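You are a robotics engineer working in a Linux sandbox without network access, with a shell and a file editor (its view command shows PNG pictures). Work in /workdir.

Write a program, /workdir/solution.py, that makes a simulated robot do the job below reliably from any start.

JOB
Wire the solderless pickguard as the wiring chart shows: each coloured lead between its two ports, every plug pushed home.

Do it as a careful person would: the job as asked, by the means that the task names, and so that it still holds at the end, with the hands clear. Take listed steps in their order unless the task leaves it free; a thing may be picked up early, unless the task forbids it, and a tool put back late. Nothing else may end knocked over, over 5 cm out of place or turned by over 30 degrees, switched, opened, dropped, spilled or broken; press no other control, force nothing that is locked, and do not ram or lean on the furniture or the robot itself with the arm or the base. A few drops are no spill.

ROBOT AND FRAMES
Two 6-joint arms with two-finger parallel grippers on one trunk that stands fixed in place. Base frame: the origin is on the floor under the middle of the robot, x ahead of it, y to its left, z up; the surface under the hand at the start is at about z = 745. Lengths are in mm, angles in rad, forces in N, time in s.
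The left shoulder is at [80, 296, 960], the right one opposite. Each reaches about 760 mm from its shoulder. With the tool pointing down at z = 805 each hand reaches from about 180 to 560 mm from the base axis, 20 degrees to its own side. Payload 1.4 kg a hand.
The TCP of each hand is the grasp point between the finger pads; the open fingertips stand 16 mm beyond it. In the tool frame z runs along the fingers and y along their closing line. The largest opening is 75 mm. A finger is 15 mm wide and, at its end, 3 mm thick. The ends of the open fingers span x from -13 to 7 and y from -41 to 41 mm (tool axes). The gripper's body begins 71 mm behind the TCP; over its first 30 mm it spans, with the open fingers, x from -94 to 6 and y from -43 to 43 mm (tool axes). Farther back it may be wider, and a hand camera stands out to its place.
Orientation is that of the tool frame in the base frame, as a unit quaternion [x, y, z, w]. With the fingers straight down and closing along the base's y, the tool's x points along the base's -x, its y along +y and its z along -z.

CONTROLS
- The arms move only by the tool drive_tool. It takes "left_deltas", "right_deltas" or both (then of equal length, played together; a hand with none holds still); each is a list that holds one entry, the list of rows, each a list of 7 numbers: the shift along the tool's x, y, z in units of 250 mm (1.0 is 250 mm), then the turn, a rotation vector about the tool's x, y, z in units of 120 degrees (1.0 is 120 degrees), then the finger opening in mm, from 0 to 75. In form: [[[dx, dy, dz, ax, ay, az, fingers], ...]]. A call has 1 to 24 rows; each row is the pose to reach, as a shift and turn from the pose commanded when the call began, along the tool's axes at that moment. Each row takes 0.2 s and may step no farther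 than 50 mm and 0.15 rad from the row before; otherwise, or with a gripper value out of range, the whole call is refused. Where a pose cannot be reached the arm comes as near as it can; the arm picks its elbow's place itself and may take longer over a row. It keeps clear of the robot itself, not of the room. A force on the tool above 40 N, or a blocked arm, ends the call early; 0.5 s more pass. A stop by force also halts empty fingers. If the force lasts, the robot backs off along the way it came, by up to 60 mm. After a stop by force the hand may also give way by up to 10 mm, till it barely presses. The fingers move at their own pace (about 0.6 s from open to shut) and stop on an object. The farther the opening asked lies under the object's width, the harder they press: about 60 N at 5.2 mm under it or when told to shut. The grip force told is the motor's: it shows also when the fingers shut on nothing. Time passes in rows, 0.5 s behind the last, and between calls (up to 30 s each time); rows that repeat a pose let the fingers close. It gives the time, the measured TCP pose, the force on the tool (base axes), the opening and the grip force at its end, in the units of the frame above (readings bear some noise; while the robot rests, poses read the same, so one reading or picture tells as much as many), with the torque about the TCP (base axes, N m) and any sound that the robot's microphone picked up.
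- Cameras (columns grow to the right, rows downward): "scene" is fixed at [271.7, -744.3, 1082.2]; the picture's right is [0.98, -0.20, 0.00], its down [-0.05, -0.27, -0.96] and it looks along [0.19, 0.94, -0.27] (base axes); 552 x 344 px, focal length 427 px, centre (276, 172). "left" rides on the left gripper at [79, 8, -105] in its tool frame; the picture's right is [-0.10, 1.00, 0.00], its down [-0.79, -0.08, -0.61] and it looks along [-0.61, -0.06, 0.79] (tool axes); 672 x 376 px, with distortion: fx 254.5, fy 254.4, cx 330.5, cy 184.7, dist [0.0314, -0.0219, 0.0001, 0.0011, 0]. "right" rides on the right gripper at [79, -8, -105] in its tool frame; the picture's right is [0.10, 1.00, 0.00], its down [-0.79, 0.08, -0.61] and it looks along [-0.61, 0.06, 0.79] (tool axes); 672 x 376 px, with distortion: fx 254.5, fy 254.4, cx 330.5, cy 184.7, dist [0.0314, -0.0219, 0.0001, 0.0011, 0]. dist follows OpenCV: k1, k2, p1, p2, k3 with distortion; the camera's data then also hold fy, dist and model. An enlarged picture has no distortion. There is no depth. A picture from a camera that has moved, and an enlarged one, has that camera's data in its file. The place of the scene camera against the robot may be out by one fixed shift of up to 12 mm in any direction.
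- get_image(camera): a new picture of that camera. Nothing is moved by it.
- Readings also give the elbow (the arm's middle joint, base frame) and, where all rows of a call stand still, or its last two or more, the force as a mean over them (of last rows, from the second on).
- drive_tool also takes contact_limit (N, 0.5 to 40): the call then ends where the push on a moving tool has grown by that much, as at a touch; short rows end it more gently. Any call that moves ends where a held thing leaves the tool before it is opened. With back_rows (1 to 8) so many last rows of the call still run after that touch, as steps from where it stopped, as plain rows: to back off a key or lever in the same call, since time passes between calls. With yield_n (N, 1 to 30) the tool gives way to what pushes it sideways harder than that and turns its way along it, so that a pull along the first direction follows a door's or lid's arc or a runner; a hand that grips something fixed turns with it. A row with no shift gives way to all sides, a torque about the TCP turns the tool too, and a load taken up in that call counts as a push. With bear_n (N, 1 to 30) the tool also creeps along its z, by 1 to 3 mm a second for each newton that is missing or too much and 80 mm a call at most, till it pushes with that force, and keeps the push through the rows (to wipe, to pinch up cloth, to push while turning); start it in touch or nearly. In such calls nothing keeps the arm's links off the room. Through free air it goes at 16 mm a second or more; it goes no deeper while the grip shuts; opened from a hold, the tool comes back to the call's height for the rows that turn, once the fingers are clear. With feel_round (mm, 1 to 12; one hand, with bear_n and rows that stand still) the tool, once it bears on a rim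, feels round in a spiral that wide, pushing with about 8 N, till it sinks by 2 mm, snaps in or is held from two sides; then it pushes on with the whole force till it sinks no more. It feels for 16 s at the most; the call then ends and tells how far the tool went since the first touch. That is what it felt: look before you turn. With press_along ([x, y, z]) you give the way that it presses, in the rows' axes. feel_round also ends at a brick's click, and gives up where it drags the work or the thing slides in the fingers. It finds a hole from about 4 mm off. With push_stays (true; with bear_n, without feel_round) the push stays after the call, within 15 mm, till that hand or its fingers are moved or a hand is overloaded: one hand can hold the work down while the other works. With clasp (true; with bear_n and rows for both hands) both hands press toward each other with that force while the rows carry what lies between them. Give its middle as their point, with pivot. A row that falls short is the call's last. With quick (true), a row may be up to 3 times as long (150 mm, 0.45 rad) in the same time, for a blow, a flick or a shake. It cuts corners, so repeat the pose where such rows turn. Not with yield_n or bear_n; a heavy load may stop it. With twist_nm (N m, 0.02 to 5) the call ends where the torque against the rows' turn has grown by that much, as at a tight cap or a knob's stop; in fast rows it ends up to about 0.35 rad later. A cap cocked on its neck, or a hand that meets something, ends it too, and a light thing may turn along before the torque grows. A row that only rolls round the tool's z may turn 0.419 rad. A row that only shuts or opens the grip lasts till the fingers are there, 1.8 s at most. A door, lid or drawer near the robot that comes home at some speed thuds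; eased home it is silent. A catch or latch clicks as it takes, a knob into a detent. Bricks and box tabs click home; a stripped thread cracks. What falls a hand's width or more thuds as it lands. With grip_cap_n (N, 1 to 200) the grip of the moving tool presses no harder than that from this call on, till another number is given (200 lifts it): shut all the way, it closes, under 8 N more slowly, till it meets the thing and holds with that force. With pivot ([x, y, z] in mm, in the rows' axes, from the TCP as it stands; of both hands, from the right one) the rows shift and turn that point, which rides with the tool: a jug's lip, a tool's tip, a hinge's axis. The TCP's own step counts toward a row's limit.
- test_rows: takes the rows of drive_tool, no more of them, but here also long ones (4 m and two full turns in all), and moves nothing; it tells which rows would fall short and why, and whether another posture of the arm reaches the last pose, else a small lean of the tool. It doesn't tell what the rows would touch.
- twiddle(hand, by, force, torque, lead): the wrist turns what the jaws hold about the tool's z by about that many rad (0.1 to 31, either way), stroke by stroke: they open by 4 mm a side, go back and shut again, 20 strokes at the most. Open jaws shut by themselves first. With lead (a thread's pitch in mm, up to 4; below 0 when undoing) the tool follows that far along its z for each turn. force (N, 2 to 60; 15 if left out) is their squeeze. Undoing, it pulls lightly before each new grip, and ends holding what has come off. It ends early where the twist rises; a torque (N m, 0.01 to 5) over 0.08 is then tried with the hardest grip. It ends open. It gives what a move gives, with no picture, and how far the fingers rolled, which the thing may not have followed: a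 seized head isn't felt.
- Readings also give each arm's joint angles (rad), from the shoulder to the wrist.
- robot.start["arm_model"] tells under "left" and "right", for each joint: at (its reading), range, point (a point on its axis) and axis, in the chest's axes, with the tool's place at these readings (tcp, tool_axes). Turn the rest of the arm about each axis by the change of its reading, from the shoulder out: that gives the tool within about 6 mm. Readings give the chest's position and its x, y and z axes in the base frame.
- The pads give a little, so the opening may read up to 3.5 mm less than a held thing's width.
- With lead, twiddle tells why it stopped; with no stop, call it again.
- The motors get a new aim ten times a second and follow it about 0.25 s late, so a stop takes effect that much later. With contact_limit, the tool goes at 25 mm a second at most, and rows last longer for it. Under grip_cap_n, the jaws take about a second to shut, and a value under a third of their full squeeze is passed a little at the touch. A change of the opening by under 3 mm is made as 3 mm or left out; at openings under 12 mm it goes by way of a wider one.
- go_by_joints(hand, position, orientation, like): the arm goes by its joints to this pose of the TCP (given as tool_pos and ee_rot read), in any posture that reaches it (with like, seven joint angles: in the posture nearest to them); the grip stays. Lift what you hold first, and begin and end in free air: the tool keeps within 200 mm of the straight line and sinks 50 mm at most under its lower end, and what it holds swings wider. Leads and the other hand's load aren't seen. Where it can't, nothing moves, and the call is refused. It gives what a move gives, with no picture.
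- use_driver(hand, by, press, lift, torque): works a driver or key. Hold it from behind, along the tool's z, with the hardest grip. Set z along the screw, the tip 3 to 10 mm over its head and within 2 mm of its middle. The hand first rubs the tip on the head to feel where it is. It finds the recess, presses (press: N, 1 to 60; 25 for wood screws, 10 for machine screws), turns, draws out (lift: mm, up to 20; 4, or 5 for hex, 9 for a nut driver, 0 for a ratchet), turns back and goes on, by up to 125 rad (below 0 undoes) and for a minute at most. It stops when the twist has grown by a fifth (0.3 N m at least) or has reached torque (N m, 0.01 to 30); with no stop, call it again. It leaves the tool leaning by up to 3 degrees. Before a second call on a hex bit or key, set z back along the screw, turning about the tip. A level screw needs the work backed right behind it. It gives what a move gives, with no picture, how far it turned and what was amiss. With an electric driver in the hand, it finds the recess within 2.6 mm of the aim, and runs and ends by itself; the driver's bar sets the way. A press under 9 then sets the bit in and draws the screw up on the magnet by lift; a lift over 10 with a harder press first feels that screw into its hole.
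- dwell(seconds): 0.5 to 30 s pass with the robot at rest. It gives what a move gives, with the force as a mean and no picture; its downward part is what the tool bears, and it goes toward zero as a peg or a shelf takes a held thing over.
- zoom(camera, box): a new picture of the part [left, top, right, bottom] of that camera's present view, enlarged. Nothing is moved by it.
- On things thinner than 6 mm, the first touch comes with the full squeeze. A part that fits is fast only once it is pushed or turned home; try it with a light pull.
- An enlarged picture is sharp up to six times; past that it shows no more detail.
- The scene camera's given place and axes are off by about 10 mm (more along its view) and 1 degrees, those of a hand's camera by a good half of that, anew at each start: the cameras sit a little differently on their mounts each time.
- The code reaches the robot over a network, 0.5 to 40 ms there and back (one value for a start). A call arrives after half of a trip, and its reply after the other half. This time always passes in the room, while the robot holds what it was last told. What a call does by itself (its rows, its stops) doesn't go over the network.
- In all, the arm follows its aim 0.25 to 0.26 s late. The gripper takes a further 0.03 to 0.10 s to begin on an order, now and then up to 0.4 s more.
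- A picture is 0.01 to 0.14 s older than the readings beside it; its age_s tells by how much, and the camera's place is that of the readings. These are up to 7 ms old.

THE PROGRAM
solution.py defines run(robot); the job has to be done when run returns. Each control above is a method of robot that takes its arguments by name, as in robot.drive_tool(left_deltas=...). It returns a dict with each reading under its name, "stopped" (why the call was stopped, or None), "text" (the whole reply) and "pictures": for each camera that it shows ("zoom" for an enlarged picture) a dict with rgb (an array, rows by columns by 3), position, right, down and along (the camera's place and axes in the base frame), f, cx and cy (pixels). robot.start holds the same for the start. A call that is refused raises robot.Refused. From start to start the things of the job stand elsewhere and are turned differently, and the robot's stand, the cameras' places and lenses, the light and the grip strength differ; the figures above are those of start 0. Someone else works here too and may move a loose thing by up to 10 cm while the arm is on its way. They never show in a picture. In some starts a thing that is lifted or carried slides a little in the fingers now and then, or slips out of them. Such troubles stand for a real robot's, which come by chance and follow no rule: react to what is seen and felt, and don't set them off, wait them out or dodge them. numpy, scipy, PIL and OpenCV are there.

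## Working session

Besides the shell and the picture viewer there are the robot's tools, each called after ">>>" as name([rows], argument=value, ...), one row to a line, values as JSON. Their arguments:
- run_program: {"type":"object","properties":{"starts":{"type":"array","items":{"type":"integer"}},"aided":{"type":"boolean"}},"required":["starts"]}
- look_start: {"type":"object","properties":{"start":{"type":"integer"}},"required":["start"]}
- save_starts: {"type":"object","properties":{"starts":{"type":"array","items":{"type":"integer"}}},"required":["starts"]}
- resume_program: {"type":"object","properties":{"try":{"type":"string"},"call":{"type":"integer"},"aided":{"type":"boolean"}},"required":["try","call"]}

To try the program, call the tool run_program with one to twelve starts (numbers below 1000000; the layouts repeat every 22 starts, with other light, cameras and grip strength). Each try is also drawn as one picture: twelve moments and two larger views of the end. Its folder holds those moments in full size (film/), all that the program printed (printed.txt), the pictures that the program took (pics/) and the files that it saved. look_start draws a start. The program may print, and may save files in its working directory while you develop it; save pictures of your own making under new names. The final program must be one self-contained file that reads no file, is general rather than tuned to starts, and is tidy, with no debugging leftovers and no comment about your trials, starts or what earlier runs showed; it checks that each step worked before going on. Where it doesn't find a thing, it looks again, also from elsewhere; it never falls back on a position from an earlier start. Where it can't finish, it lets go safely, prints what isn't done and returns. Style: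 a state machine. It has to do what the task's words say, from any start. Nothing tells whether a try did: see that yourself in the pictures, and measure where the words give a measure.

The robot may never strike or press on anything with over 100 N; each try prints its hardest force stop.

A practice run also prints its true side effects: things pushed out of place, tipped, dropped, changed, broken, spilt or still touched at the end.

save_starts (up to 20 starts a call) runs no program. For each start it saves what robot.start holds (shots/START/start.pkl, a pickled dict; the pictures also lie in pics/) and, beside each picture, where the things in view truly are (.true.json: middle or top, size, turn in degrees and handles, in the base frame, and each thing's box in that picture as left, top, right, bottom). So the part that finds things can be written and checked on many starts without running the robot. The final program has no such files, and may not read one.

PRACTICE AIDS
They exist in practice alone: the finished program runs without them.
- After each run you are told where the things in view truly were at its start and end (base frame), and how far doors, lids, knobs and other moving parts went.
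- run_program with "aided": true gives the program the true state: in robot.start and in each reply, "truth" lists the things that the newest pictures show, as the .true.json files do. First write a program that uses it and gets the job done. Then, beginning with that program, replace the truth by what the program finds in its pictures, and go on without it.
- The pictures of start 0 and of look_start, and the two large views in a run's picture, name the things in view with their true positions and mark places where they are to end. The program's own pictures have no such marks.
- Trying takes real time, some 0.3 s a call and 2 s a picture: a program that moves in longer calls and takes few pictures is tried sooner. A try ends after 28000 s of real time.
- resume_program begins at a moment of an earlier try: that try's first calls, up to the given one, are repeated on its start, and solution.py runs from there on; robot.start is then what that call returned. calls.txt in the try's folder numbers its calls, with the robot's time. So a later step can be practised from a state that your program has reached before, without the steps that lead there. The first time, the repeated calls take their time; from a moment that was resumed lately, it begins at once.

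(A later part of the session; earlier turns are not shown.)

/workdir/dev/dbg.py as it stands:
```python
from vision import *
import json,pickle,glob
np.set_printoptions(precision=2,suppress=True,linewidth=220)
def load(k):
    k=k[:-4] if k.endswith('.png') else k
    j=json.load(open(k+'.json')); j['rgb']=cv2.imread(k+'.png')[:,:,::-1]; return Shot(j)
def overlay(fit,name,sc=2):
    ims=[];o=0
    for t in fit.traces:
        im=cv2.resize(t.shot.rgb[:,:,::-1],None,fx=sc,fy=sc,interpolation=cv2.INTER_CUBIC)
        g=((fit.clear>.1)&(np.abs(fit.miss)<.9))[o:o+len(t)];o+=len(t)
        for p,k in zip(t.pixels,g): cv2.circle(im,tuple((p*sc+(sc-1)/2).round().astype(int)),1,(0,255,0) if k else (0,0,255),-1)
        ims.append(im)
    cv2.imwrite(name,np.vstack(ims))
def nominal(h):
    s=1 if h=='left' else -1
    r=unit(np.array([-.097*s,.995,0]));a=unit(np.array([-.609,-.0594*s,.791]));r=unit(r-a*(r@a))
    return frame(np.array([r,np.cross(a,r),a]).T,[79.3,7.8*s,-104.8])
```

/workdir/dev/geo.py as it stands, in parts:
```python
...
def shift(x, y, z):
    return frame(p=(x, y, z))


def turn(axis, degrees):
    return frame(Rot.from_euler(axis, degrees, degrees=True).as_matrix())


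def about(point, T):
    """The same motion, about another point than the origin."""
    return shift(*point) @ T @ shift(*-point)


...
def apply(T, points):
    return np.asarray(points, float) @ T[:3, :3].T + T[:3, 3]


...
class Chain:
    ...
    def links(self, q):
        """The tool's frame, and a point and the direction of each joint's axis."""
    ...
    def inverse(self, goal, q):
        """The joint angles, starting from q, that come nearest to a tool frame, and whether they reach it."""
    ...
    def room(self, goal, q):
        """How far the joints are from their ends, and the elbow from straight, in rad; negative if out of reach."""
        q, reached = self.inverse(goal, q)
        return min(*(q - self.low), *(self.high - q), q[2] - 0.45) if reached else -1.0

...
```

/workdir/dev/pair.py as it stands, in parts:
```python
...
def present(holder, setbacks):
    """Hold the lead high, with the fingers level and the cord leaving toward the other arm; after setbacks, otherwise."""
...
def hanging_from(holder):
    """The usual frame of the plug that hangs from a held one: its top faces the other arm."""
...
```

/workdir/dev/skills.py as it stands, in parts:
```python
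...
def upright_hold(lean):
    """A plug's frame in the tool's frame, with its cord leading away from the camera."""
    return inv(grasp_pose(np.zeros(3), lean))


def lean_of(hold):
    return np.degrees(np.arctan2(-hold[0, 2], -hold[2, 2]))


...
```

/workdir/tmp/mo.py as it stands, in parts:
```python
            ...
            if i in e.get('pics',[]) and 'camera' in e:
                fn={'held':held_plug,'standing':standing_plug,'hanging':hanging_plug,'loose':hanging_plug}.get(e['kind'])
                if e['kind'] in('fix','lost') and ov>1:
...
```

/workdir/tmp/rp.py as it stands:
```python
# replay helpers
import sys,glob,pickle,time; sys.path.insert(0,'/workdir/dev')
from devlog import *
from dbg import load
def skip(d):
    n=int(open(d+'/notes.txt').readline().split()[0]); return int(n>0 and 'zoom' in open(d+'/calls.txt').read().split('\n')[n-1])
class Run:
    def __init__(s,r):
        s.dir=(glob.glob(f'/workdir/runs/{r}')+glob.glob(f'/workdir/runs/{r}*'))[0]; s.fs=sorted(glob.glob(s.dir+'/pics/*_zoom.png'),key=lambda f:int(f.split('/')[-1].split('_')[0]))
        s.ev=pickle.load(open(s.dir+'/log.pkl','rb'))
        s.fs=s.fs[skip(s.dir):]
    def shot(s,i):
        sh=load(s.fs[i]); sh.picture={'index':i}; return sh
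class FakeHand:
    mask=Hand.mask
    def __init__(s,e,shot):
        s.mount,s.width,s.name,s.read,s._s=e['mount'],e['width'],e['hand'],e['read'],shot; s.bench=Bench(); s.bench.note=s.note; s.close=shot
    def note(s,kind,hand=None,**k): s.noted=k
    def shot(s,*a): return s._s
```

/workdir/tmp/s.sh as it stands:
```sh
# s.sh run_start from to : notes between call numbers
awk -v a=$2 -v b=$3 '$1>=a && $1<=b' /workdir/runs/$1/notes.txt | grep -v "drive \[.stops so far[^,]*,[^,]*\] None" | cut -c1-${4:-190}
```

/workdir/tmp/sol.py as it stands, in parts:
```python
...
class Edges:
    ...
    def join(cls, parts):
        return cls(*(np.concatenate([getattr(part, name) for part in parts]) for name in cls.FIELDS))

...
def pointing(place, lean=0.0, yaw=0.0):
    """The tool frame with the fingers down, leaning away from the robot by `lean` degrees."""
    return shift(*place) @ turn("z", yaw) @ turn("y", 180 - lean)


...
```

```bash
cd /workdir/tmp; ./s.sh 027_start6 0 999 230; echo; ./s.sh 027_start13 0 999 230
```

```text
0 t0.0 start 23:18:17
0 t0.0 ===== CALIBRATE None [] real 0 cpu 0
2 t1.8 l calibrate [ 69.46   8.37 -89.17] share 0.91 96 [0]
3 t1.8 r calibrate [  86.61   -5.4  -108.71] share 0.93 96 [1]
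3 t1.8 ===== LOCATE None [] real 5 cpu 0
6 t3.7 l board [-168.39   97.25  325.87] share 0.74 1865 [2]
6 t3.7 r board [-201.8  -173.04  333.61] share 0.79 2008 [3]
6 t3.7 ===== SURVEY None [] real 10 cpu 1
8 t5.3 l   fix [-46.33 188.74 220.12] jump [-1.89 -1.84  1.  ] 0.6 deg share 0.72 1653 [4] w 74.9
9 t5.3 r   fix [ -43.8  -191.36  220.62] jump [ 1.   -0.36 -0.66] 0.2 deg share 0.81 1923 [5] w 74.9
9 t5.3       colours cost=[0.3 0.5 0.4 1.2 0.5 1.9 0.7 1.3] names=['yellow', 'blue', 'white', 'red', 'orange', 'black', 'green', 'purple']
9 t5.3 ===== CHOOSE None [] real 14 cpu 1
9 t5.3 ===== TAKE red ['SELECTOR B', 'BRIDGE'] real 14 cpu 1
12 t9.9 l   fix [-78.45 315.63 133.26] jump [ 3.81 -4.78 -5.64] 0.5 deg share 0.81 800 [6] w 23.8
15 t11.4 l   fix [-81.97 318.25  53.82] jump [ 0.89  0.03 -1.6 ] 0.3 deg share 0.75 512 [7, 8] w 23.8
15 t11.4 l     standing ('red', 1, 'rack -80 +319') [-78.93 319.    14.1 ] up [0.71 0.01] yaw 0 share 0.09 179 [8]
18 t12.3 l   fix [-87.63 317.58  66.57] jump [ 0.2  -0.39 -0.16] 0.1 deg share 0.76 577 [9, 10] w 23.8
18 t12.3 l     standing ('red', 1, 'rack -80 +319') [-78.7  319.56  14.23] up [1.21 5.63] yaw -4 share 0.17 162 [10]
18 t12.3 ===== TAKE red ['SELECTOR B', 'BRIDGE'] real 26 cpu 2
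20 t14.8 l   fix [ 75.69 315.28 140.78] jump [-1.38  1.07  0.23] 0.4 deg share 0.90 234 [11] w 23.8
23 t16.2 l   fix [ 80.1  319.    57.73] jump [-0.83  0.61 -0.23] 0.4 deg share 0.78 251 [12, 13] w 23.8
23 t16.2 l     standing ('red', -1, 'rack +80 +319') [ 79.47 318.99  15.14] up [-3.75 -0.69] yaw -180 share 0.80 179 [13]
25 t18.6 l   fix [ 76.81 319.16  35.63] jump [ 0.08 -1.29 -0.36] 0.3 deg share 0.82 185 [14] w 23.8
27 t21.3 ===== LIFT red ['SELECTOR B', 'BRIDGE'] real 42 cpu 3
28 t21.3 SCENE 15
30 t27.0 ===== CATCH red ['SELECTOR B', 'BRIDGE'] real 56 cpu 3
33 t34.5 r     loose  [ 33.35  81.94 442.72] up [  6.86 -45.54] yaw 162 share 0.77 290 [16] merit 1.19 off 81 deg [-12.01  11.15  -0.02]
33 t34.5 r      arrange lean=20 motion=[-50.   -40.   -90.     0.     0.    -0.52]
36 t44.7 r     loose  [-11.22  45.07 347.61] up [-20.92 -45.63] yaw 143 share 0.81 230 [17] merit 1.21 off 16 deg [ 1.4  -5.99  2.08]
38 t46.7 r     loose  [-11.46  44.78 348.29] up [-20.59 -45.7 ] yaw 143 share 0.80 246 [18] merit 1.21 off 0 deg [-0.39  0.65 -0.14]
40 t48.3 r     loose  [-11.39  45.39 348.81] up [-20.97 -45.56] yaw 143 share 0.84 228 [19] merit 1.20 off 0 deg [-0.63 -0.    0.5 ]
42 t50.9 r     loose  [-10.69  48.74 348.43] up [-22.41 -45.57] yaw 141 share 0.85 244 [20] merit 1.23 off 3 deg [-0.88 -2.03  2.64]
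44 t53.6 r     loose  [-12.91  51.88 348.52] up [  8.21 -55.13] yaw 180 share 0.61 192 [21] merit 1.01 off 36 deg [0.18 0.47 3.82]
46 t56.0 r     loose  [ -9.54  51.98 347.89] up [-23.16 -45.35] yaw 140 share 0.84 243 [22] merit 1.21 off 36 deg [-1.12 -2.89 -1.46]
48 t58.7 r     loose  [-23.45  82.23 346.6 ] up [-23.94 -45.08] yaw 129 share 0.41 248 [23] merit 0.87 off 17 deg [-0.05 -2.02 33.25]
48 t58.7 !!!!! TROUBLE the red plug is lost from sight
49 t58.7 SCENE 24
49 t58.7 ===== RECOVER red ['SELECTOR B', 'BRIDGE'] real 139 cpu 12
54 t69.0 ===== LIFT red ['SELECTOR B', 'BRIDGE'] real 161 cpu 12
55 t69.0 SCENE 25
55 t69.0 ===== CATCH red ['SELECTOR B', 'BRIDGE'] real 162 cpu 12
58 t74.3 r     loose  [ 44.53  96.66 406.54] up [  7.63 -43.82] yaw 159 share 0.75 288 [26] merit 1.18 off 81 deg [-10.54   0.17   9.8 ]
58 t74.3 r      arrange lean=20 motion=[-50.   -40.   -90.     0.     0.    -0.52]
61 t83.8 r     loose  [-10.98  55.2  307.06] up [-22.08 -45.14] yaw 142 share 0.71 248 [27] merit 1.11 off 19 deg [12.86 -1.8   1.43]
63 t85.9 r     loose  [-10.59  55.66 309.5 ] up [-21.94 -45.52] yaw 142 share 0.82 232 [28] merit 1.25 off 1 deg [-2.35  0.85  0.22]
65 t87.6 r     loose  [-13.57  60.83 309.07] up [  4.33 -55.64] yaw 176 share 0.60 192 [29] merit 1.01 off 32 deg [0.53 0.01 5.96]
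67 t90.1 r     loose  [ -9.34  61.63 308.27] up [-23.77 -45.19] yaw 139 share 0.81 243 [30] merit 1.19 off 33 deg [-1.51 -3.94 -1.19]
69 t92.8 r     loose  [-18.63  83.76 306.53] up [-40.64 -21.94] yaw 105 share 0.47 254 [31] merit 0.88 off 33 deg [ 0.63 -2.27 23.95]
71 t96.1 r     loose  [-23.94  91.53 314.4 ] up [-31.25 -42.08] yaw 127 share 0.78 241 [32] merit 1.12 off 25 deg [-5.97  5.23  9.35]
73 t98.8 r     loose  [-27.62 100.42 321.95] up [-35.53 -40.64] yaw 123 share 0.80 248 [33] merit 1.16 off 8 deg [-6.75  3.42  9.61]
75 t101.7 r     loose  [-33.58 111.24 327.93] up [-36.02 -40.4 ] yaw 122 share 0.79 252 [34] merit 1.15 off 3 deg [-4.8   3.55 12.36]
77 t104.5 r     loose  [-41.67 122.77 334.31] up [-35.54 -40.07] yaw 118 share 0.79 254 [35] merit 1.14 off 4 deg [-4.3   5.09 13.96]
78 t106.4 !!!!! TROUBLE the fingers did not close on the red plug
79 t106.4 SCENE 36
79 t106.4 ===== RECOVER red ['SELECTOR B', 'BRIDGE'] real 252 cpu 22
84 t116.4 ===== LIFT red ['SELECTOR B', 'BRIDGE'] real 275 cpu 23
85 t116.4 SCENE 37
85 t116.4 ===== CATCH red ['SELECTOR B', 'BRIDGE'] real 276 cpu 23
88 t125.4 r     loose  [ 57.76 161.62 445.54] up [-18.63 -49.85] yaw 150 share 0.75 266 [38] merit 1.14 off 72 deg [-11.13  -2.19  14.43]
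88 t125.4 !!!!! TROUBLE the red plug hangs out of reach
89 t125.4 SCENE 39
89 t125.4 ===== RECOVER red ['SELECTOR B', 'BRIDGE'] real 305 cpu 26
94 t137.5 ===== LIFT red ['SELECTOR B', 'BRIDGE'] real 320 cpu 26
95 t137.5 SCENE 40
95 t137.5 ===== CATCH red ['SELECTOR B', 'BRIDGE'] real 321 cpu 26
98 t146.6 r     loose  [ 37.05  74.9  397.01] up [  3.55 -51.84] yaw 173 share 0.82 283 [41] merit 1.20 off 84 deg [-14.66  11.91  -7.91]
98 t146.6 r      arrange lean=20 motion=[-50.   -40.   -90.     0.     0.    -0.52]
101 t157.4 r     loose  [ -3.11  44.48 306.34] up [-20.79 -47.62] yaw 146 share 0.82 246 [42] merit 1.15 off 3 deg [-4.04 -9.19  6.49]
103 t159.5 r     loose  [ -4.46  44.54 306.42] up [-20.15 -47.82] yaw 147 share 0.82 229 [43] merit 1.18 off 1 deg [0.49 1.04 0.72]
105 t161.1 r     loose  [ -4.63  45.2  306.65] up [-20.52 -47.31] yaw 146 share 0.85 226 [44] merit 1.20 off 1 deg [-0.28 -0.06  0.67]
107 t163.5 r     loose  [-12.94  69.93 304.21] up [-41.05 -25.08] yaw 104 share 0.57 255 [45] merit 0.98 off 40 deg [ 0.11 -6.04 25.49]
109 t166.8 r     loose  [-17.82  79.78 310.59] up [-31.32 -43.41] yaw 131 share 0.81 241 [46] merit 1.16 off 25 deg [-5.7   2.41 11.1 ]
111 t169.4 r     loose  [-21.15  86.8  312.85] up [-32.61 -42.52] yaw 128 share 0.81 243 [47] merit 1.17 off 3 deg [-2.16  0.5   7.78]
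113 t172.0 r     loose  [-25.68  95.54 317.58] up [-34.11 -42.18] yaw 127 share 0.80 246 [48] merit 1.12 off 4 deg [-4.18  1.89  9.92]
115 t174.8 r     loose  [-31.68 104.79 322.54] up [-34.31 -41.61] yaw 124 share 0.79 250 [49] merit 1.15 off 3 deg [-3.86  2.87 11.09]
117 t177.7 r     loose  [-37.11 113.99 329.21] up [-34.64 -41.69] yaw 122 share 0.79 254 [50] merit 1.10 off 5 deg [-5.58  3.27 10.79]
118 t179.5 !!!!! TROUBLE the fingers did not close on the red plug
119 t179.5 SCENE 51
119 t179.5 END real 421 cpu 36

0 t0.0 start 23:18:17
0 t0.0 ===== CALIBRATE None [] real 0 cpu 0
2 t2.2 l calibrate [  91.87    8.96 -111.91] share 0.93 96 [0]
3 t2.2 r calibrate [  73.92   -8.94 -107.21] share 0.89 96 [1]
3 t2.2 ===== LOCATE None [] real 5 cpu 0
6 t4.2 l board [-151.29   92.12  337.28] share 0.82 2011 [2]
6 t4.2 r board [-133.67 -173.93  334.53] share 0.79 1799 [3]
6 t4.2 ===== SURVEY None [] real 9 cpu 1
8 t5.9 l   fix [-48.84 192.55 220.64] jump [-3.12  2.22  1.22] 0.2 deg share 0.82 1880 [4] w 75.0
9 t5.9 r   fix [ -44.7  -190.07  219.68] jump [0.05 0.33 0.02] 0.3 deg share 0.79 1821 [5] w 75.0
9 t5.9       colours cost=[0.3 0.9 0.2 0.4 0.4 2.  2.7 1.3] names=['yellow', 'blue', 'white', 'red', 'orange', 'black', 'green', 'purple']
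9 t5.9 ===== CHOOSE None [] real 13 cpu 1
9 t5.9 ===== TAKE purple ['VOLUME OUT', 'JACK SIG'] real 13 cpu 1
12 t9.8 r   fix [ -77.94 -320.97  137.45] jump [ 4.2  -1.04 -0.11] 1.1 deg share 0.87 1246 [6] w 24.1
15 t11.3 r   fix [ -81.2  -318.27   55.11] jump [1.03 0.28 0.87] 0.2 deg share 0.80 641 [7, 8] w 24.1
15 t11.3 r     standing ('purple', 1, 'rack -80 -319') [ -78.   -311.79   15.14] up [ 5.6  -3.04] yaw -19 share 0.30 179 [8]
18 t12.4 r   fix [ -86.06 -318.78   68.43] jump [ 0.37 -0.34 -0.21] 0.1 deg share 0.83 825 [9, 10] w 24.1
18 t12.4 r     standing ('purple', 1, 'rack -80 -319') [ -79.13 -317.58   14.2 ] up [2.28 0.68] yaw -0 share 0.12 179 [10]
18 t12.4 ===== TAKE purple ['VOLUME OUT', 'JACK SIG'] real 26 cpu 2
20 t15.0 r   fix [  77.3  -314.98  143.66] jump [-1.25  2.88  1.93] 0.5 deg share 0.83 368 [11] w 24.1
23 t16.5 r   fix [  79.03 -319.29   55.88] jump [-0.63  0.28 -1.68] 0.3 deg share 0.74 317 [12, 13] w 24.1
23 t16.5 r     standing ('purple', -1, 'rack +80 -319') [  81.48 -317.53   14.87] up [-6.13  0.61] yaw 180 share 0.25 179 [13]
26 t17.6 r   fix [  72.29 -319.51   68.06] jump [-0.   -1.15 -0.35] 0.3 deg share 0.77 374 [14, 15] w 24.1
26 t17.6 r     standing ('purple', -1, 'rack +80 -319') [  81.54 -317.41   14.35] up [-2.86 -1.43] yaw -179 share 0.31 162 [15]
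26 t17.6 ===== TAKE purple ['VOLUME OUT', 'JACK SIG'] real 36 cpu 3
26 t17.6 ===== FETCH purple ['VOLUME OUT', 'JACK SIG'] real 36 cpu 3
28 t20.0 r   fix [ -59.64 -280.45  190.64] jump [ 0.18 -0.4   0.14] 0.2 deg share 0.86 1690 [16] w 75.0
30 t21.0 r   fix [ -59.66 -280.18  190.11] jump [ 0.27 -0.63 -0.12] 0.2 deg share 0.86 1670 [17] w 75.0
31 t21.0 r     loose  [ -78.51 -314.39   29.47] up [-37.53  11.24] yaw -14 share 0.70 220 [18] merit 1.11 off 45 deg [ -0.5   12.44 -11.56]
32 t21.0 r     loose  [  69.01 -347.24    7.57] up [-47.41  11.09] yaw 173 share 0.73 194 [19] merit 1.08 off 171 deg [-1.42  7.41 -5.28]
33 t21.0 r     loose  [ 48.73 191.86  53.03] up [-19.46 -44.37] yaw 79 share 0.97 30 [20] merit 0.98 off 91 deg [-60.15  12.26 -46.77]
35 t28.4 r   fix [ -85.51 -312.19  141.9 ] jump [0.43 0.78 0.67] 0.1 deg share 0.89 1047 [21] w 26.0
37 t29.5 r   fix [ -86.  -312.1   97.7] jump [-0.61  1.11  0.33] 0.1 deg share 0.86 741 [22] w 26.0
38 t29.5 r     loose  [ -84.21 -312.89   20.67] up [13.05 -2.37] yaw -15 share 0.64 242 [23] merit 1.05 off 56 deg [  0.49 -10.     3.46]
40 t32.8 r     loose  [ -83.06 -313.17   20.8 ] up [ 2.75 -0.66] yaw -15 share 0.66 190 [24] merit 1.01 off 11 deg [-0.08  1.03  0.61]
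42 t34.5 r     loose  [ -85.21 -312.96   21.14] up [12.51 -2.51] yaw -16 share 0.68 247 [25] merit 1.03 off 10 deg [-0.15 -1.51 -1.59]
43 t36.4 ===== LIFT purple ['VOLUME OUT', 'JACK SIG'] real 72 cpu 12
44 t36.4 SCENE 26
46 t41.8 ===== CATCH purple ['VOLUME OUT', 'JACK SIG'] real 85 cpu 12
49 t50.3 l     loose  [ 102.97 -161.24  462.12] up [-30.83  20.11] yaw 143 share 0.59 215 [27] merit 0.92 off 56 deg [25.43  8.77  9.87]
49 t50.3 !!!!! TROUBLE the purple plug hangs out of reach
50 t50.3 SCENE 28
50 t50.3 ===== RECOVER purple ['VOLUME OUT', 'JACK SIG'] real 123 cpu 18
55 t64.6 ===== LIFT purple ['VOLUME OUT', 'JACK SIG'] real 137 cpu 18
56 t64.6 SCENE 29
56 t64.6 ===== CATCH purple ['VOLUME OUT', 'JACK SIG'] real 138 cpu 18
59 t69.5 l     loose  [ 102.67 -161.68  416.88] up [-27.89  20.19] yaw 142 share 0.58 215 [30] merit 0.94 off 58 deg [26.07  7.45  8.12]
59 t69.5 !!!!! TROUBLE the purple plug hangs out of reach
60 t69.5 SCENE 31
60 t69.5 ===== RECOVER purple ['VOLUME OUT', 'JACK SIG'] real 162 cpu 23
65 t83.6 ===== LIFT purple ['VOLUME OUT', 'JACK SIG'] real 177 cpu 23
66 t83.6 SCENE 32
66 t83.6 ===== CATCH purple ['VOLUME OUT', 'JACK SIG'] real 178 cpu 23
70 t93.9 l     loose  [ 105.49 -256.44  493.27] up [-19.04  35.57] yaw 9 share 0.42 193 [33] merit 0.50 off 122 deg [-3.29 32.03 37.83]
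72 t98.2 l     loose  [ 124.2  -202.43  472.96] up [29.45  2.79] yaw -9 share 0.84 255 [34] merit 1.22 off 130 deg [38.99 43.55 -4.41]
72 t98.2 !!!!! TROUBLE the purple plug hangs out of reach
73 t98.2 SCENE 35
73 t98.2 ===== RECOVER purple ['VOLUME OUT', 'JACK SIG'] real 227 cpu 35
78 t115.7 ===== LIFT purple ['VOLUME OUT', 'JACK SIG'] real 239 cpu 35
79 t115.7 SCENE 36
79 t115.7 ===== CATCH purple ['VOLUME OUT', 'JACK SIG'] real 240 cpu 35
83 t126.2 l     loose  [ 118.31 -185.62  424.44] up [-23.42  28.81] yaw 126 share 0.78 215 [37] merit 1.08 off 50 deg [ 26.52 -12.72  30.92]
83 t126.2 !!!!! TROUBLE the purple plug hangs out of reach
84 t126.2 SCENE 38
84 t126.2 END real 279 cpu 41
```

```bash
cd /workdir/tmp; sed -i "s/fn={'held':held_plug,'standing':standing_plug,'hanging':hanging_plug,'loose':hanging_plug}/fn={'standing':standing_plug,'loose':loose_plug}/" mo.py; RUN=027 GAMMA=.7 python mo.py 3 .8 1 6:16,17,18,19,20,21,22,23,24,43,44,45
```

```text
(no output)
```

View /workdir/tmp/m.png

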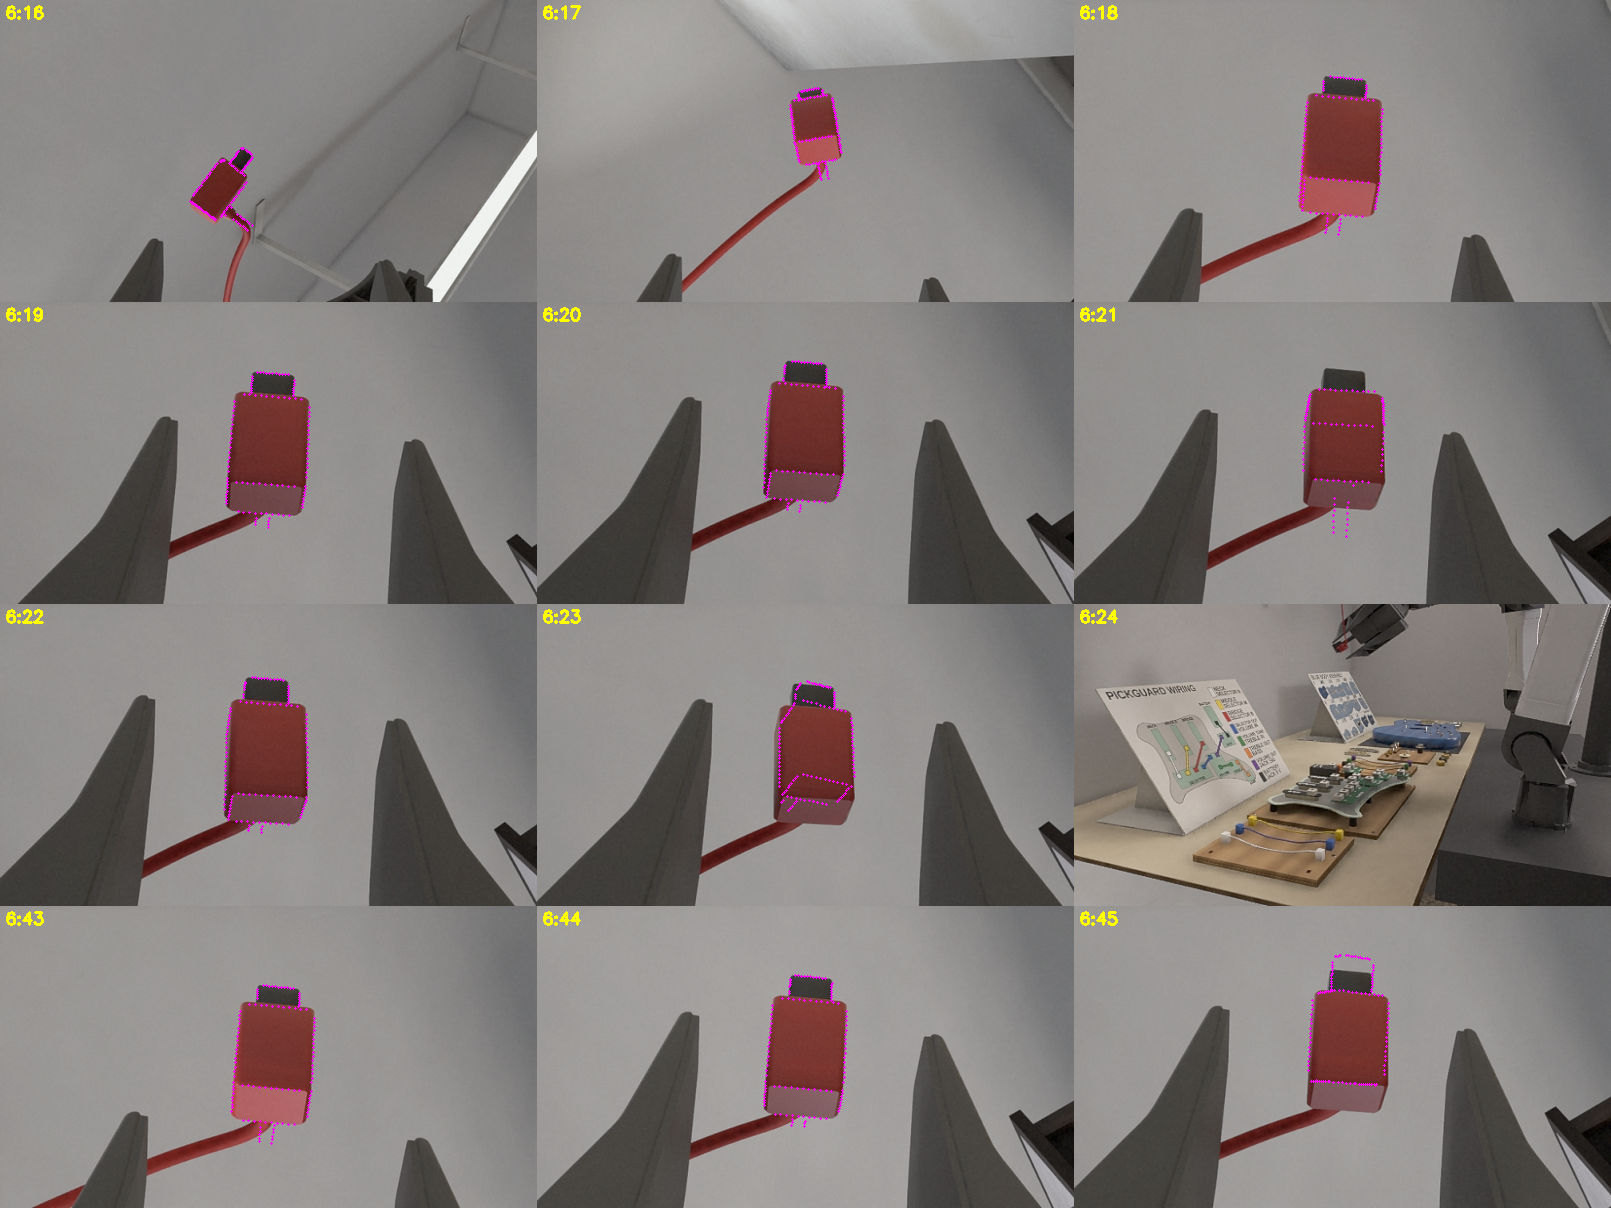

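```bash
cd /workdir/tmp; RUN=027 GAMMA=.7 python mo.py 3 .8 1 13:18,19,20,23,24,25,26,27,28,30,34,37; cat > q.py <<'EOF'
from rp import *
R=Run('027_start6')
for e in R.ev:
    if e['kind']=='loose': F=inv(e['pose'])@e['frame']; print(e['pics'],apply(F,10.5*UP)-PADS,'lean %.0f'%lean_of(F),np.degrees(F[:3,1]))
R=Run('027_start13')
for e in R.ev:
    if e['kind']=='loose': F=e['frame']; print(e['pics'],'x',F[:3,0],'z',F[:3,2])
EOF
python q.py
```

```text
[16] [-15.97 -17.94  68.82] lean 56 [ 25.31  10.79 -50.26]
[17] [ 5.53  2.27 73.79] lean 18 [15.21 55.17  2.73]
[18] [ 0.52  1.   30.11] lean 20 [ 0.31 57.29  0.14]
[19] [ 0.4  -3.45  2.47] lean 20 [ 0.3  57.29  0.43]
[20] [-1.19 -1.13  2.8 ] lean 21 [-1.38 57.2   3.  ]
[21] [4.31 2.09 3.21] lean -14 [ 3.82 57.15 -1.53]
[22] [-3.91 -0.14  1.22] lean 21 [-1.25 57.17  3.57]
[23] [-19.37   0.09  26.1 ] lean 21 [-16.49  53.87  10.45]
[26] [-14.38 -13.16  83.63] lean 60 [ 22.6   10.78 -51.54]
[27] [ 4.39 15.74 74.88] lean 17 [18.16 54.08  5.33]
[28] [-1.11 -4.49 29.26] lean 20 [ 0.41 57.29  0.87]
[29] [3.65 0.09 3.74] lean -12 [ 1.51 57.27 -0.86]
[30] [-3.36  1.02  1.83] lean 21 [-1.96 57.19  2.87]
[31] [-16.88   0.43  23.98] lean 51 [-9.95 54.87 13.17]
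[32] [-8.03 -5.01  2.59] lean 27 [-11.26  54.34  14.25]
[33] [-8.93 -4.63  6.23] lean 30 [-12.64  51.58  21.51]
[34] [-10.56  -4.35   7.27] lean 30 [-15.01  50.24  23.1 ]
[35] [-12.59  -3.51   7.39] lean 31 [-18.41  49.09  23.11]
[38] [-14.51 -12.67  85.5 ] lean 34 [ 43.01  18.   -33.3 ]
[41] [-14.23 -17.78  60.36] lean 42 [ 40.05   5.43 -40.61]
[42] [ 6.06 -5.63 79.8 ] lean 18 [ 1.24 57.27 -1.35]
[43] [-0.25 -0.89 29.7 ] lean 20 [ 0.21 57.29 -0.24]
[44] [-0.43 -0.68  1.61] lean 21 [ 0.16 57.29 -0.33]
[45] [-15.78   2.17  28.06] lean 52 [-13.91  52.11  19.32]
[46] [-5.55 -2.6   4.81] lean 29 [-9.06 54.65 14.62]
[47] [-6.6  -2.23  5.53] lean 31 [-11.2   53.58  16.91]
[48] [-7.62 -2.31  7.05] lean 31 [-12.27  52.27  20.01]
[49] [-8.94 -2.11  7.46] lean 32 [-14.62  51.28  20.96]
[50] [-8.97 -4.65  7.14] lean 32 [-17.97  49.11  23.41]
[18] x [ 0.71 -0.17  0.68] z [-0.66  0.2   0.73]
[19] x [-0.53  0.06 -0.85] z [-0.83  0.19  0.53]
[20] x [0.1  0.53 0.84] z [-0.34 -0.77  0.53]
[23] x [ 0.94 -0.25 -0.23] z [ 0.23 -0.04  0.97]
[24] x [ 0.96 -0.26 -0.05] z [ 0.05 -0.01  1.  ]
[25] x [ 0.94 -0.26 -0.22] z [ 0.22 -0.04  0.97]
[27] x [-0.61  0.46  0.64] z [-0.54  0.35 -0.77]
[30] x [-0.63  0.49  0.6 ] z [-0.49  0.35 -0.8 ]
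[33] x [ 0.94  0.16 -0.3 ] z [-0.33  0.62 -0.71]
[34] x [ 0.85 -0.13  0.5 ] z [ 0.51  0.05 -0.86]
[37] x [-0.45  0.61  0.65] z [-0.41  0.5  -0.76]
```

View /workdir/tmp/m.png

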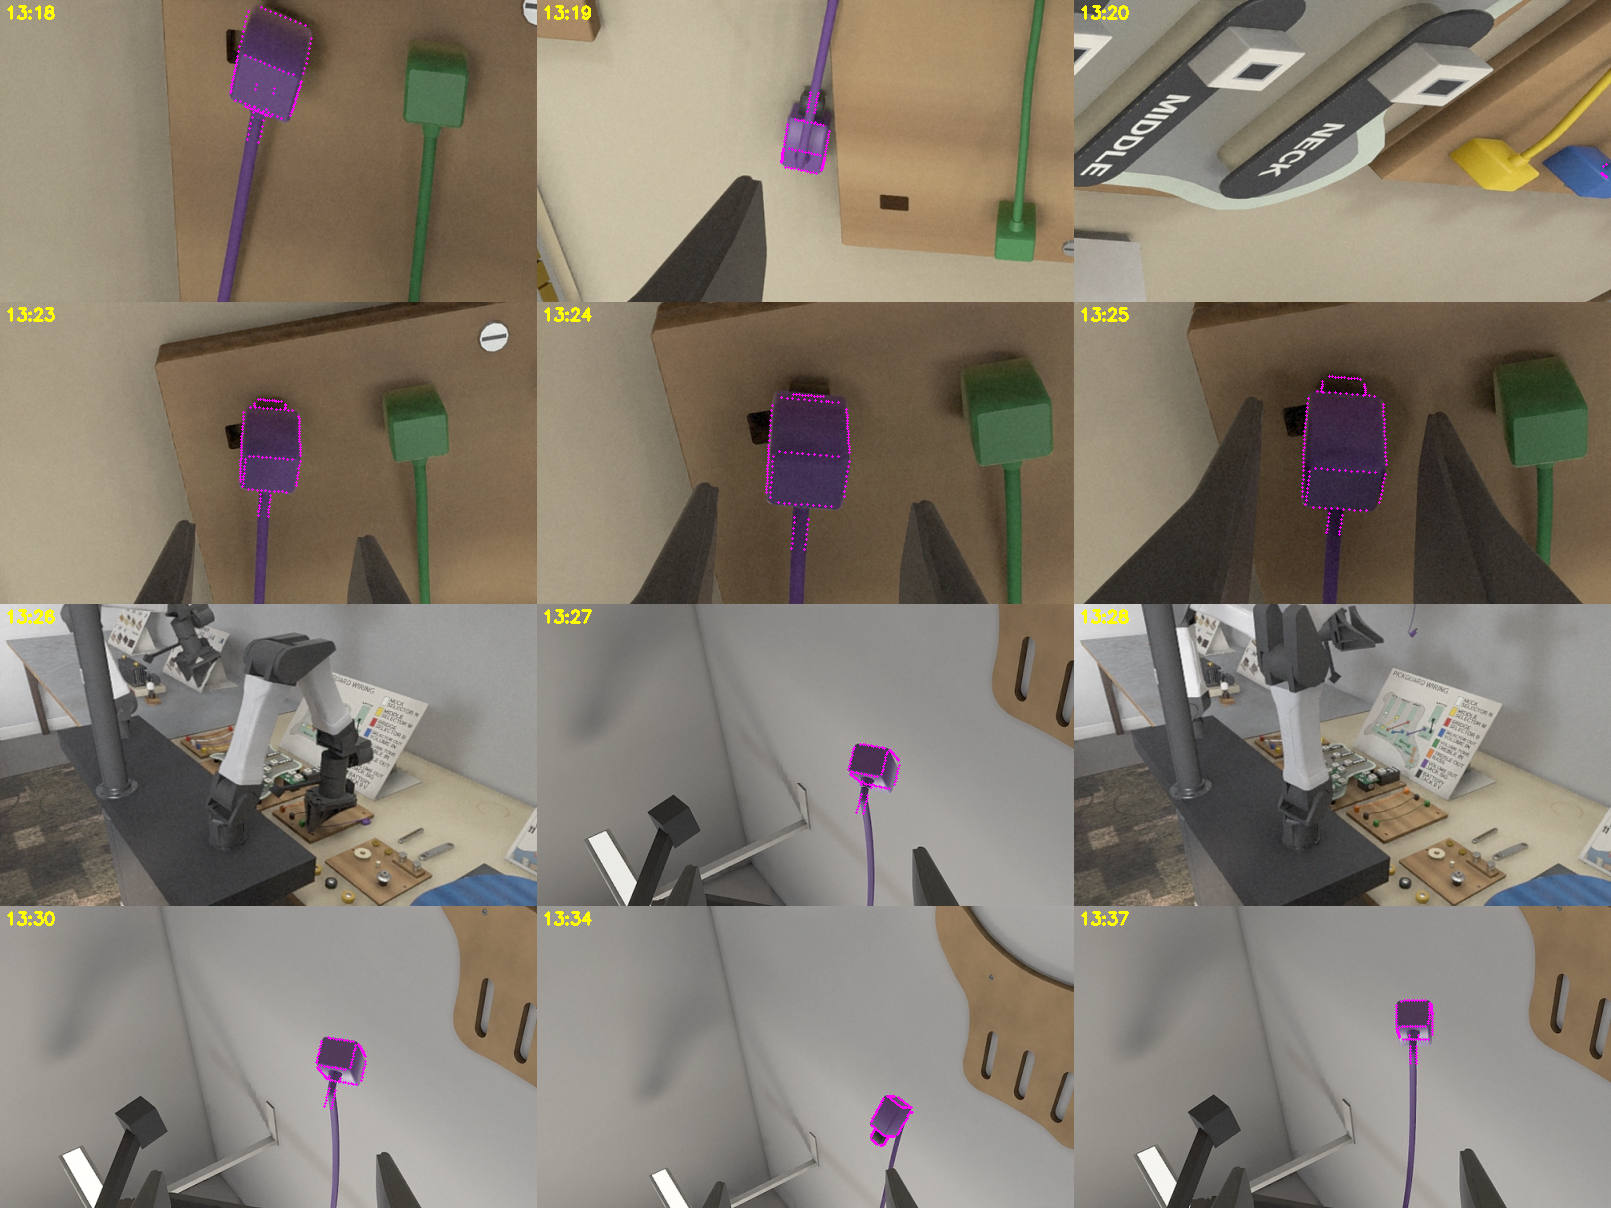

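```bash
cd /workdir/tmp; cat > ar3.py <<'EOF'
from rp import *
class Rb: start=pickle.load(open('/workdir/shots/0/start.pkl','rb'))
job=Job(Rb); holder,hand=job.hands
got=[]; holder.go_base=lambda p,**k: got.append(p[0]); holder.hold=upright_hold(12); present(holder,0); H=got[0]
holder.joints,ok=holder.chain.inverse(H,np.array([.17,-.14,1.27,.58,1.38,1.33])); holder.read=H; print(ok,holder.joints)
usual=hanging_from(holder); L=usual@inv(upright_hold(12))@shift(0,0,-70); q,ok=hand.chain.inverse(L,np.array([.7,0,2.1,-.7,1.3,0])); print(ok,q,usual[:3,3])
mid=apply(usual,MIDDLE)
shifts=list(product((-110,-50,10),(-60,20,100),(-170,-90,0,70,130)))
degs=np.arange(-180,180,15)
HR=np.array([[holder.chain.room(shift(x,-y,z)@about(mid,turn('z',d))@H,holder.joints) if abs(d)<=120 else -1 for d in degs] for x,y,z in shifts])
kinks=[(0,0),(-55,0),(-30,0),(30,0),(55,0),(0,-60),(0,60),(-35,-45),(-35,45),(35,-45),(35,45)]
CR=np.zeros((len(kinks),len(shifts),len(degs)))
for i,(b,g) in enumerate(kinks):
    P=usual@about(MIDDLE,turn('y',b)@turn('z',g))
    for j,(x,y,z) in enumerate(shifts):
        for k,d in enumerate(degs):
            if abs(d)>120 or HR[j].max()<.05: CR[i,j,k]=-1; continue
            G=shift(x,-y,z)@about(mid,turn('z',d))@P@inv(upright_hold(16)); r=hand.chain.room(G,q)
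            CR[i,j,k]=min(r,hand.chain.room(G@shift(0,0,-60),q)) if r>.05 else r
    print(b,g,'top z %.2f'%P[2,2],flush=True)
pickle.dump((shifts,degs,kinks,HR,CR),open('ar3.pkl','wb'))
EOF
time python ar3.py; cat > ar4.py <<'EOF'
import pickle,numpy as np
shifts,degs,kinks,HR,CR=pickle.load(open('ar3.pkl','rb')); n=len(degs)
# cover[j,i,a]: plug at azimuth a (index) reachable with shift j
cov=np.array([[[any(HR[j,k]>.08 and CR[i,j,(k+a-n//2)%n]>.08 for k in range(n)) for a in range(n)] for i in range(len(kinks))] for j in range(len(shifts))])
w=np.exp(-(degs/110.)**2); have=np.zeros_like(cov[0])
for _ in range(5):
    j=max(range(len(shifts)),key=lambda j:((have|cov[j])*w).sum()); have|=cov[j]; print(shifts[j],'%.2f'%((have*w).sum()/w.sum()/len(kinks)),'holder',degs[HR[j]>.08][[0,-1]])
    for i,k in enumerate(kinks): print('   %-10s'%(k,),''.join('#' if c else '+' if h else '.' for c,h in zip(cov[j,i],have[i])))
EOF
python ar4.py
```

```text
True [ 0.24 -0.09  1.22  0.69  1.02 -1.49]
True [ 0.67 -0.05  2.12 -0.72  1.23  0.07] [ 451.74  120.55 1183.96]
0 0 top z 0.00
-55 0 top z -0.82
-30 0 top z -0.50
30 0 top z 0.50
55 0 top z 0.82
0 -60 top z 0.00
0 60 top z 0.00
-35 -45 top z -0.57
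-35 45 top z -0.57
35 -45 top z 0.57
35 45 top z 0.57
(-50, 100, -90) 0.51 holder [-45  60]
   (0, 0)     ......##########........
   (-55, 0)   ........................
   (-30, 0)   ........................
   (30, 0)    ....##############......
   (55, 0)    ....##############......
   (0, -60)   .....#############......
   (0, 60)    ....#############.......
   (-35, -45) ........................
   (-35, 45)  ........................
   (35, -45)  ....###############.....
   (35, 45)   ...###############......
(10, -60, 0) 0.52 holder [-15  75]
   (0, 0)     ...##############.......
   (-55, 0)   ........................
   (-30, 0)   ........................
   (30, 0)    ....+##########+++......
   (55, 0)    ....++++++++++++++......
   (0, -60)   ....#############+......
   (0, 60)    ...#############+.......
   (-35, -45) ........................
   (-35, 45)  ........................
   (35, -45)  ....+++++++++++++++.....
   (35, 45)   ...+++++++++++++++......
(-50, 100, -170) 0.53 holder [-45  60]
   (0, 0)     ...++++++++++++++.......
   (-55, 0)   ........................
   (-30, 0)   ........................
   (30, 0)    ...################.....
   (55, 0)    ...################.....
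   (0, -60)   ....++++++++++++++......
   (0, 60)    ...++++++++++++++.......
   (-35, -45) ........................
   (-35, 45)  ........................
   (35, -45)  ....###############.....
   (35, 45)   ...###############......
(10, -60, -170) 0.54 holder [-15  90]
   (0, 0)     ...++++++++++++++.......
   (-55, 0)   ........................
   (-30, 0)   ........................
   (30, 0)    ..###############++.....
   (55, 0)    ...+###########++++.....
   (0, -60)   ...###############......
   (0, 60)    .###############+.......
   (-35, -45) ........................
   (-35, 45)  ........................
   (35, -45)  ...##############++.....
   (35, 45)   ..##############++......
(-110, 20, 0) 0.54 holder [-30  45]
   (0, 0)     ...+++###########.......
   (-55, 0)   ........................
   (-30, 0)   ........................
   (30, 0)    ..++++############+.....
   (55, 0)    ...++++++++++++++++.....
   (0, -60)   ...++++############.....
   (0, 60)    .++++############.......
   (-35, -45) ........................
   (-35, 45)  ........................
   (35, -45)  ...++++###########+.....
   (35, 45)   ..++++###########+......
real	0m28.476s
user	0m28.604s
sys	0m0.039s
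```

```bash
cd /workdir/tmp; cat > ar5.py <<'EOF'
from rp import *
class Rb: start=pickle.load(open('/workdir/shots/0/start.pkl','rb'))
job=Job(Rb); holder,hand=job.hands
q=np.array([.67,-.05,2.12,-.72,1.23,.07]); qh=np.array([.24,-.09,1.22,.69,1.02,-1.49])
T,pts,ax=hand.chain.links(q); print(pts,T[:3,3])
for up in (50,62,75):
  print('up',up)
  for z in (1200,1260,1320,1380,1440):
    row=[]
    for x in (200,270,340,410,480):
        best=max((min(hand.chain.room(pointing((x,y,z),90+up,h)@shift(0,0,-k),q) for k in(0,50)),y,h) for y in(-200,-100,0,100) for h in(0,30,60,90))
        row.append('%5.2f y%4d h%2d'%best)
    print(z,' | '.join(row))
for up in (-12,20,50):
  print('holder up',up)
  for z in (1350,1410,1470,1530,1590):
    row=[]
    for x in (200,270,340,410,480):
        best=max((holder.chain.room(pointing((x,y,z),90+up,h)@turn('z',78),qh),y,h) for y in(-100,0) for h in(-30,-60,-90))
        row.append('%5.2f y%4d h%2d'%best)
    print(z,' | '.join(row))
EOF
python ar5.py
```

```text
[[  59.88 -300.12  919.3 ]
 [  75.56 -287.7   960.2 ]
 [  65.24 -295.88 1223.87]
 [ 256.42 -144.6  1159.25]
 [ 306.18 -105.1  1213.97]
 [ 331.16  -70.35 1182.76]] [ 403.43   46.38 1166.72]
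up 50
1200 -1.00 y 100 h90 | -1.00 y 100 h90 | -1.00 y 100 h90 | -1.00 y 100 h90 | -1.00 y 100 h90
1260  0.08 y-100 h60 |  0.08 y-200 h30 | -1.00 y 100 h90 | -1.00 y 100 h90 | -1.00 y 100 h90
1320  0.32 y-100 h60 |  0.32 y-200 h30 |  0.28 y-200 h30 |  0.07 y-100 h30 |  0.09 y 100 h30
1380  0.50 y-100 h60 |  0.47 y-100 h30 |  0.51 y-200 h30 |  0.33 y-100 h30 |  0.31 y 100 h30
1440  0.69 y   0 h60 |  0.68 y-100 h30 |  0.72 y-200 h30 |  0.57 y-100 h30 |  0.51 y-100 h30
up 62
1200 -1.00 y 100 h90 | -1.00 y 100 h90 | -1.00 y 100 h90 | -1.00 y 100 h90 | -1.00 y 100 h90
1260 -1.00 y 100 h90 | -1.00 y 100 h90 | -1.00 y 100 h90 | -1.00 y 100 h90 | -1.00 y 100 h90
1320  0.15 y-200 h30 |  0.06 y-200 h30 | -1.00 y 100 h90 | -1.00 y 100 h90 | -1.00 y 100 h90
1380  0.30 y-200 h30 |  0.31 y-200 h30 |  0.03 y-200 h30 | -1.00 y 100 h90 |  0.04 y 100 h30
1440  0.46 y-100 h60 |  0.50 y-200 h30 |  0.28 y-200 h30 |  0.18 y 100 h60 |  0.23 y 100 h30
up 75
1200 -1.00 y 100 h90 | -1.00 y 100 h90 | -1.00 y 100 h90 | -1.00 y 100 h90 | -1.00 y 100 h90
1260 -1.00 y 100 h90 | -1.00 y 100 h90 | -1.00 y 100 h90 | -1.00 y 100 h90 | -1.00 y 100 h90
1320 -1.00 y 100 h90 | -1.00 y 100 h90 | -1.00 y 100 h90 | -1.00 y 100 h90 | -1.00 y 100 h90
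1380 -1.00 y 100 h90 | -1.00 y 100 h90 | -1.00 y 100 h90 | -1.00 y 100 h90 | -1.00 y 100 h90
1440  0.19 y-200 h30 | -1.00 y 100 h90 | -1.00 y 100 h90 | -1.00 y 100 h90 | -1.00 y 100 h90
holder up -12
1350  0.66 y   0 h-60 |  0.71 y   0 h-60 |  0.60 y   0 h-60 |  0.38 y   0 h-60 | -1.00 y   0 h-30
1410 -1.00 y   0 h-30 | -1.00 y   0 h-30 | -1.00 y   0 h-30 | -1.00 y   0 h-30 | -1.00 y   0 h-30
1470 -1.00 y   0 h-30 | -1.00 y   0 h-30 | -1.00 y   0 h-30 | -1.00 y   0 h-30 | -1.00 y   0 h-30
1530 -1.00 y   0 h-30 | -1.00 y   0 h-30 | -1.00 y   0 h-30 | -1.00 y   0 h-30 | -1.00 y   0 h-30
1590 -1.00 y   0 h-30 | -1.00 y   0 h-30 | -1.00 y   0 h-30 | -1.00 y   0 h-30 | -1.00 y   0 h-30
holder up 20
1350  0.93 y   0 h-90 |  0.93 y-100 h-90 |  0.82 y-100 h-90 |  0.83 y   0 h-60 |  0.88 y   0 h-60
1410  0.93 y   0 h-90 |  0.93 y-100 h-90 |  0.82 y-100 h-90 |  0.83 y   0 h-60 |  0.75 y   0 h-60
1470  0.89 y   0 h-90 |  0.73 y   0 h-90 |  0.71 y   0 h-60 |  0.53 y   0 h-60 |  0.14 y   0 h-60
1530  0.31 y   0 h-90 |  0.24 y   0 h-90 | -1.00 y   0 h-30 | -1.00 y   0 h-30 | -1.00 y   0 h-30
1590 -1.00 y   0 h-30 | -1.00 y   0 h-30 | -1.00 y   0 h-30 | -1.00 y   0 h-30 | -1.00 y   0 h-30
holder up 50
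1350  0.24 y   0 h-60 |  0.25 y   0 h-60 |  0.24 y-100 h-60 |  0.28 y-100 h-60 |  0.40 y-100 h-30
1410  0.47 y   0 h-90 |  0.49 y   0 h-60 |  0.47 y-100 h-60 |  0.51 y-100 h-60 |  0.58 y-100 h-60
1470  0.70 y   0 h-90 |  0.66 y   0 h-60 |  0.70 y-100 h-60 |  0.67 y   0 h-60 |  0.68 y   0 h-60
1530  0.92 y   0 h-90 |  0.79 y   0 h-90 |  0.81 y   0 h-60 |  0.58 y   0 h-60 |  0.10 y   0 h-60
1590  0.62 y   0 h-90 |  0.49 y   0 h-90 |  0.24 y   0 h-60 | -1.00 y   0 h-30 | -1.00 y   0 h-30
```

>>> look_start(start=20)

```text
t: 0.0
left_tool_pos: [322.8, 229.9, 1000.5]
left_ee_rot: [0.003, 1.0, 0.003, 0.003]
left_wrist_force: [0.6, 0.5, 0.1]
left_ft_torque: [0.01, 0.06, 0.04]
left_gripper_width: 75.0
left_gripper_force: 0.1
left_joint angles: [0.229, 0.161, 0.0, 1.569, 1.407, 1.578, 0.223]
left_elbow: [121.0, 286.1, 1220.9]
right_tool_pos: [265.5, -63.7, 978.4]
right_ee_rot: [-0.001, 1.0, 0.003, 0.0]
right_wrist_force: [-0.3, 0.0, -0.7]
right_ft_torque: [0.02, 0.04, -0.02]
right_gripper_width: 75.0
right_gripper_force: 0.1
right_joint angles: [0.756, 0.271, 0.0, 1.524, 1.342, 1.566, 0.754]
right_elbow: [126.1, -238.0, 1213.9]
chest position: [0.1, 0.1, 960.0]
chest axes: [[1.0, -0.0004, 0.0], [0.0004, 1.0, 0.0], [0.0, 0.0, 1.0]]
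pictures: runs/028_start20/pics/000_scene.png, runs/028_start20/pics/000_right.png, runs/028_start20/pics/000_left.png
```

View /workdir/runs/028_start20/pics/000_scene.png

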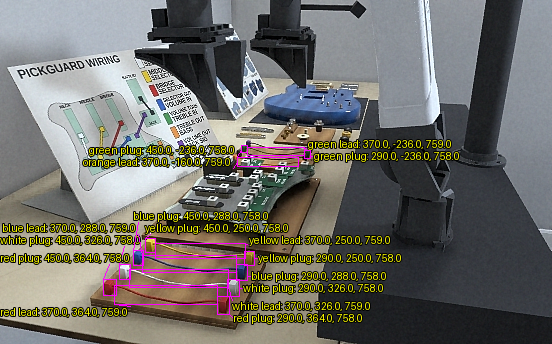

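>>> save_starts(starts=[20,42,21])

```text
shots/20: start.pkl, pics/000_scene.true.json, pics/000_right.true.json, pics/000_left.true.json
shots/42: start.pkl, pics/000_scene.true.json, pics/000_right.true.json, pics/000_left.true.json
shots/21: start.pkl, pics/000_scene.true.json, pics/000_right.true.json, pics/000_left.true.json
```

```bash
cd /workdir; python - <<'EOF'
import json,glob
for s in sorted(int(p.split('/')[1]) for p in glob.glob('shots/*')):
    things={}
    for f in glob.glob(f'shots/{s}/pics/*.true.json'):
        j=json.load(open(f)); L=j if isinstance(j,list) else j.get('things',j)
        for t in L:
            things[(t['name'],tuple(t.get('middle',t.get('top'))))]=t
    odd=[(k,t.get('turned',t.get('turn'))) for k,t in things.items() if 'plug' in k[0] and abs(k[1][2]-758)>1.5]
    leads={k[0].split()[0]:k[1] for k in things if 'lead' in k[0]}
    print(s,len(things),odd,sorted(leads.items(),key=lambda i:i[1][1]) if s in(20,21,42) else sorted({v[2] for v in leads.values()}))
EOF
```

```text
Traceback (most recent call last):
  File "<stdin>", line 7, in <module>
TypeError: 'NoneType' object is not iterable
```

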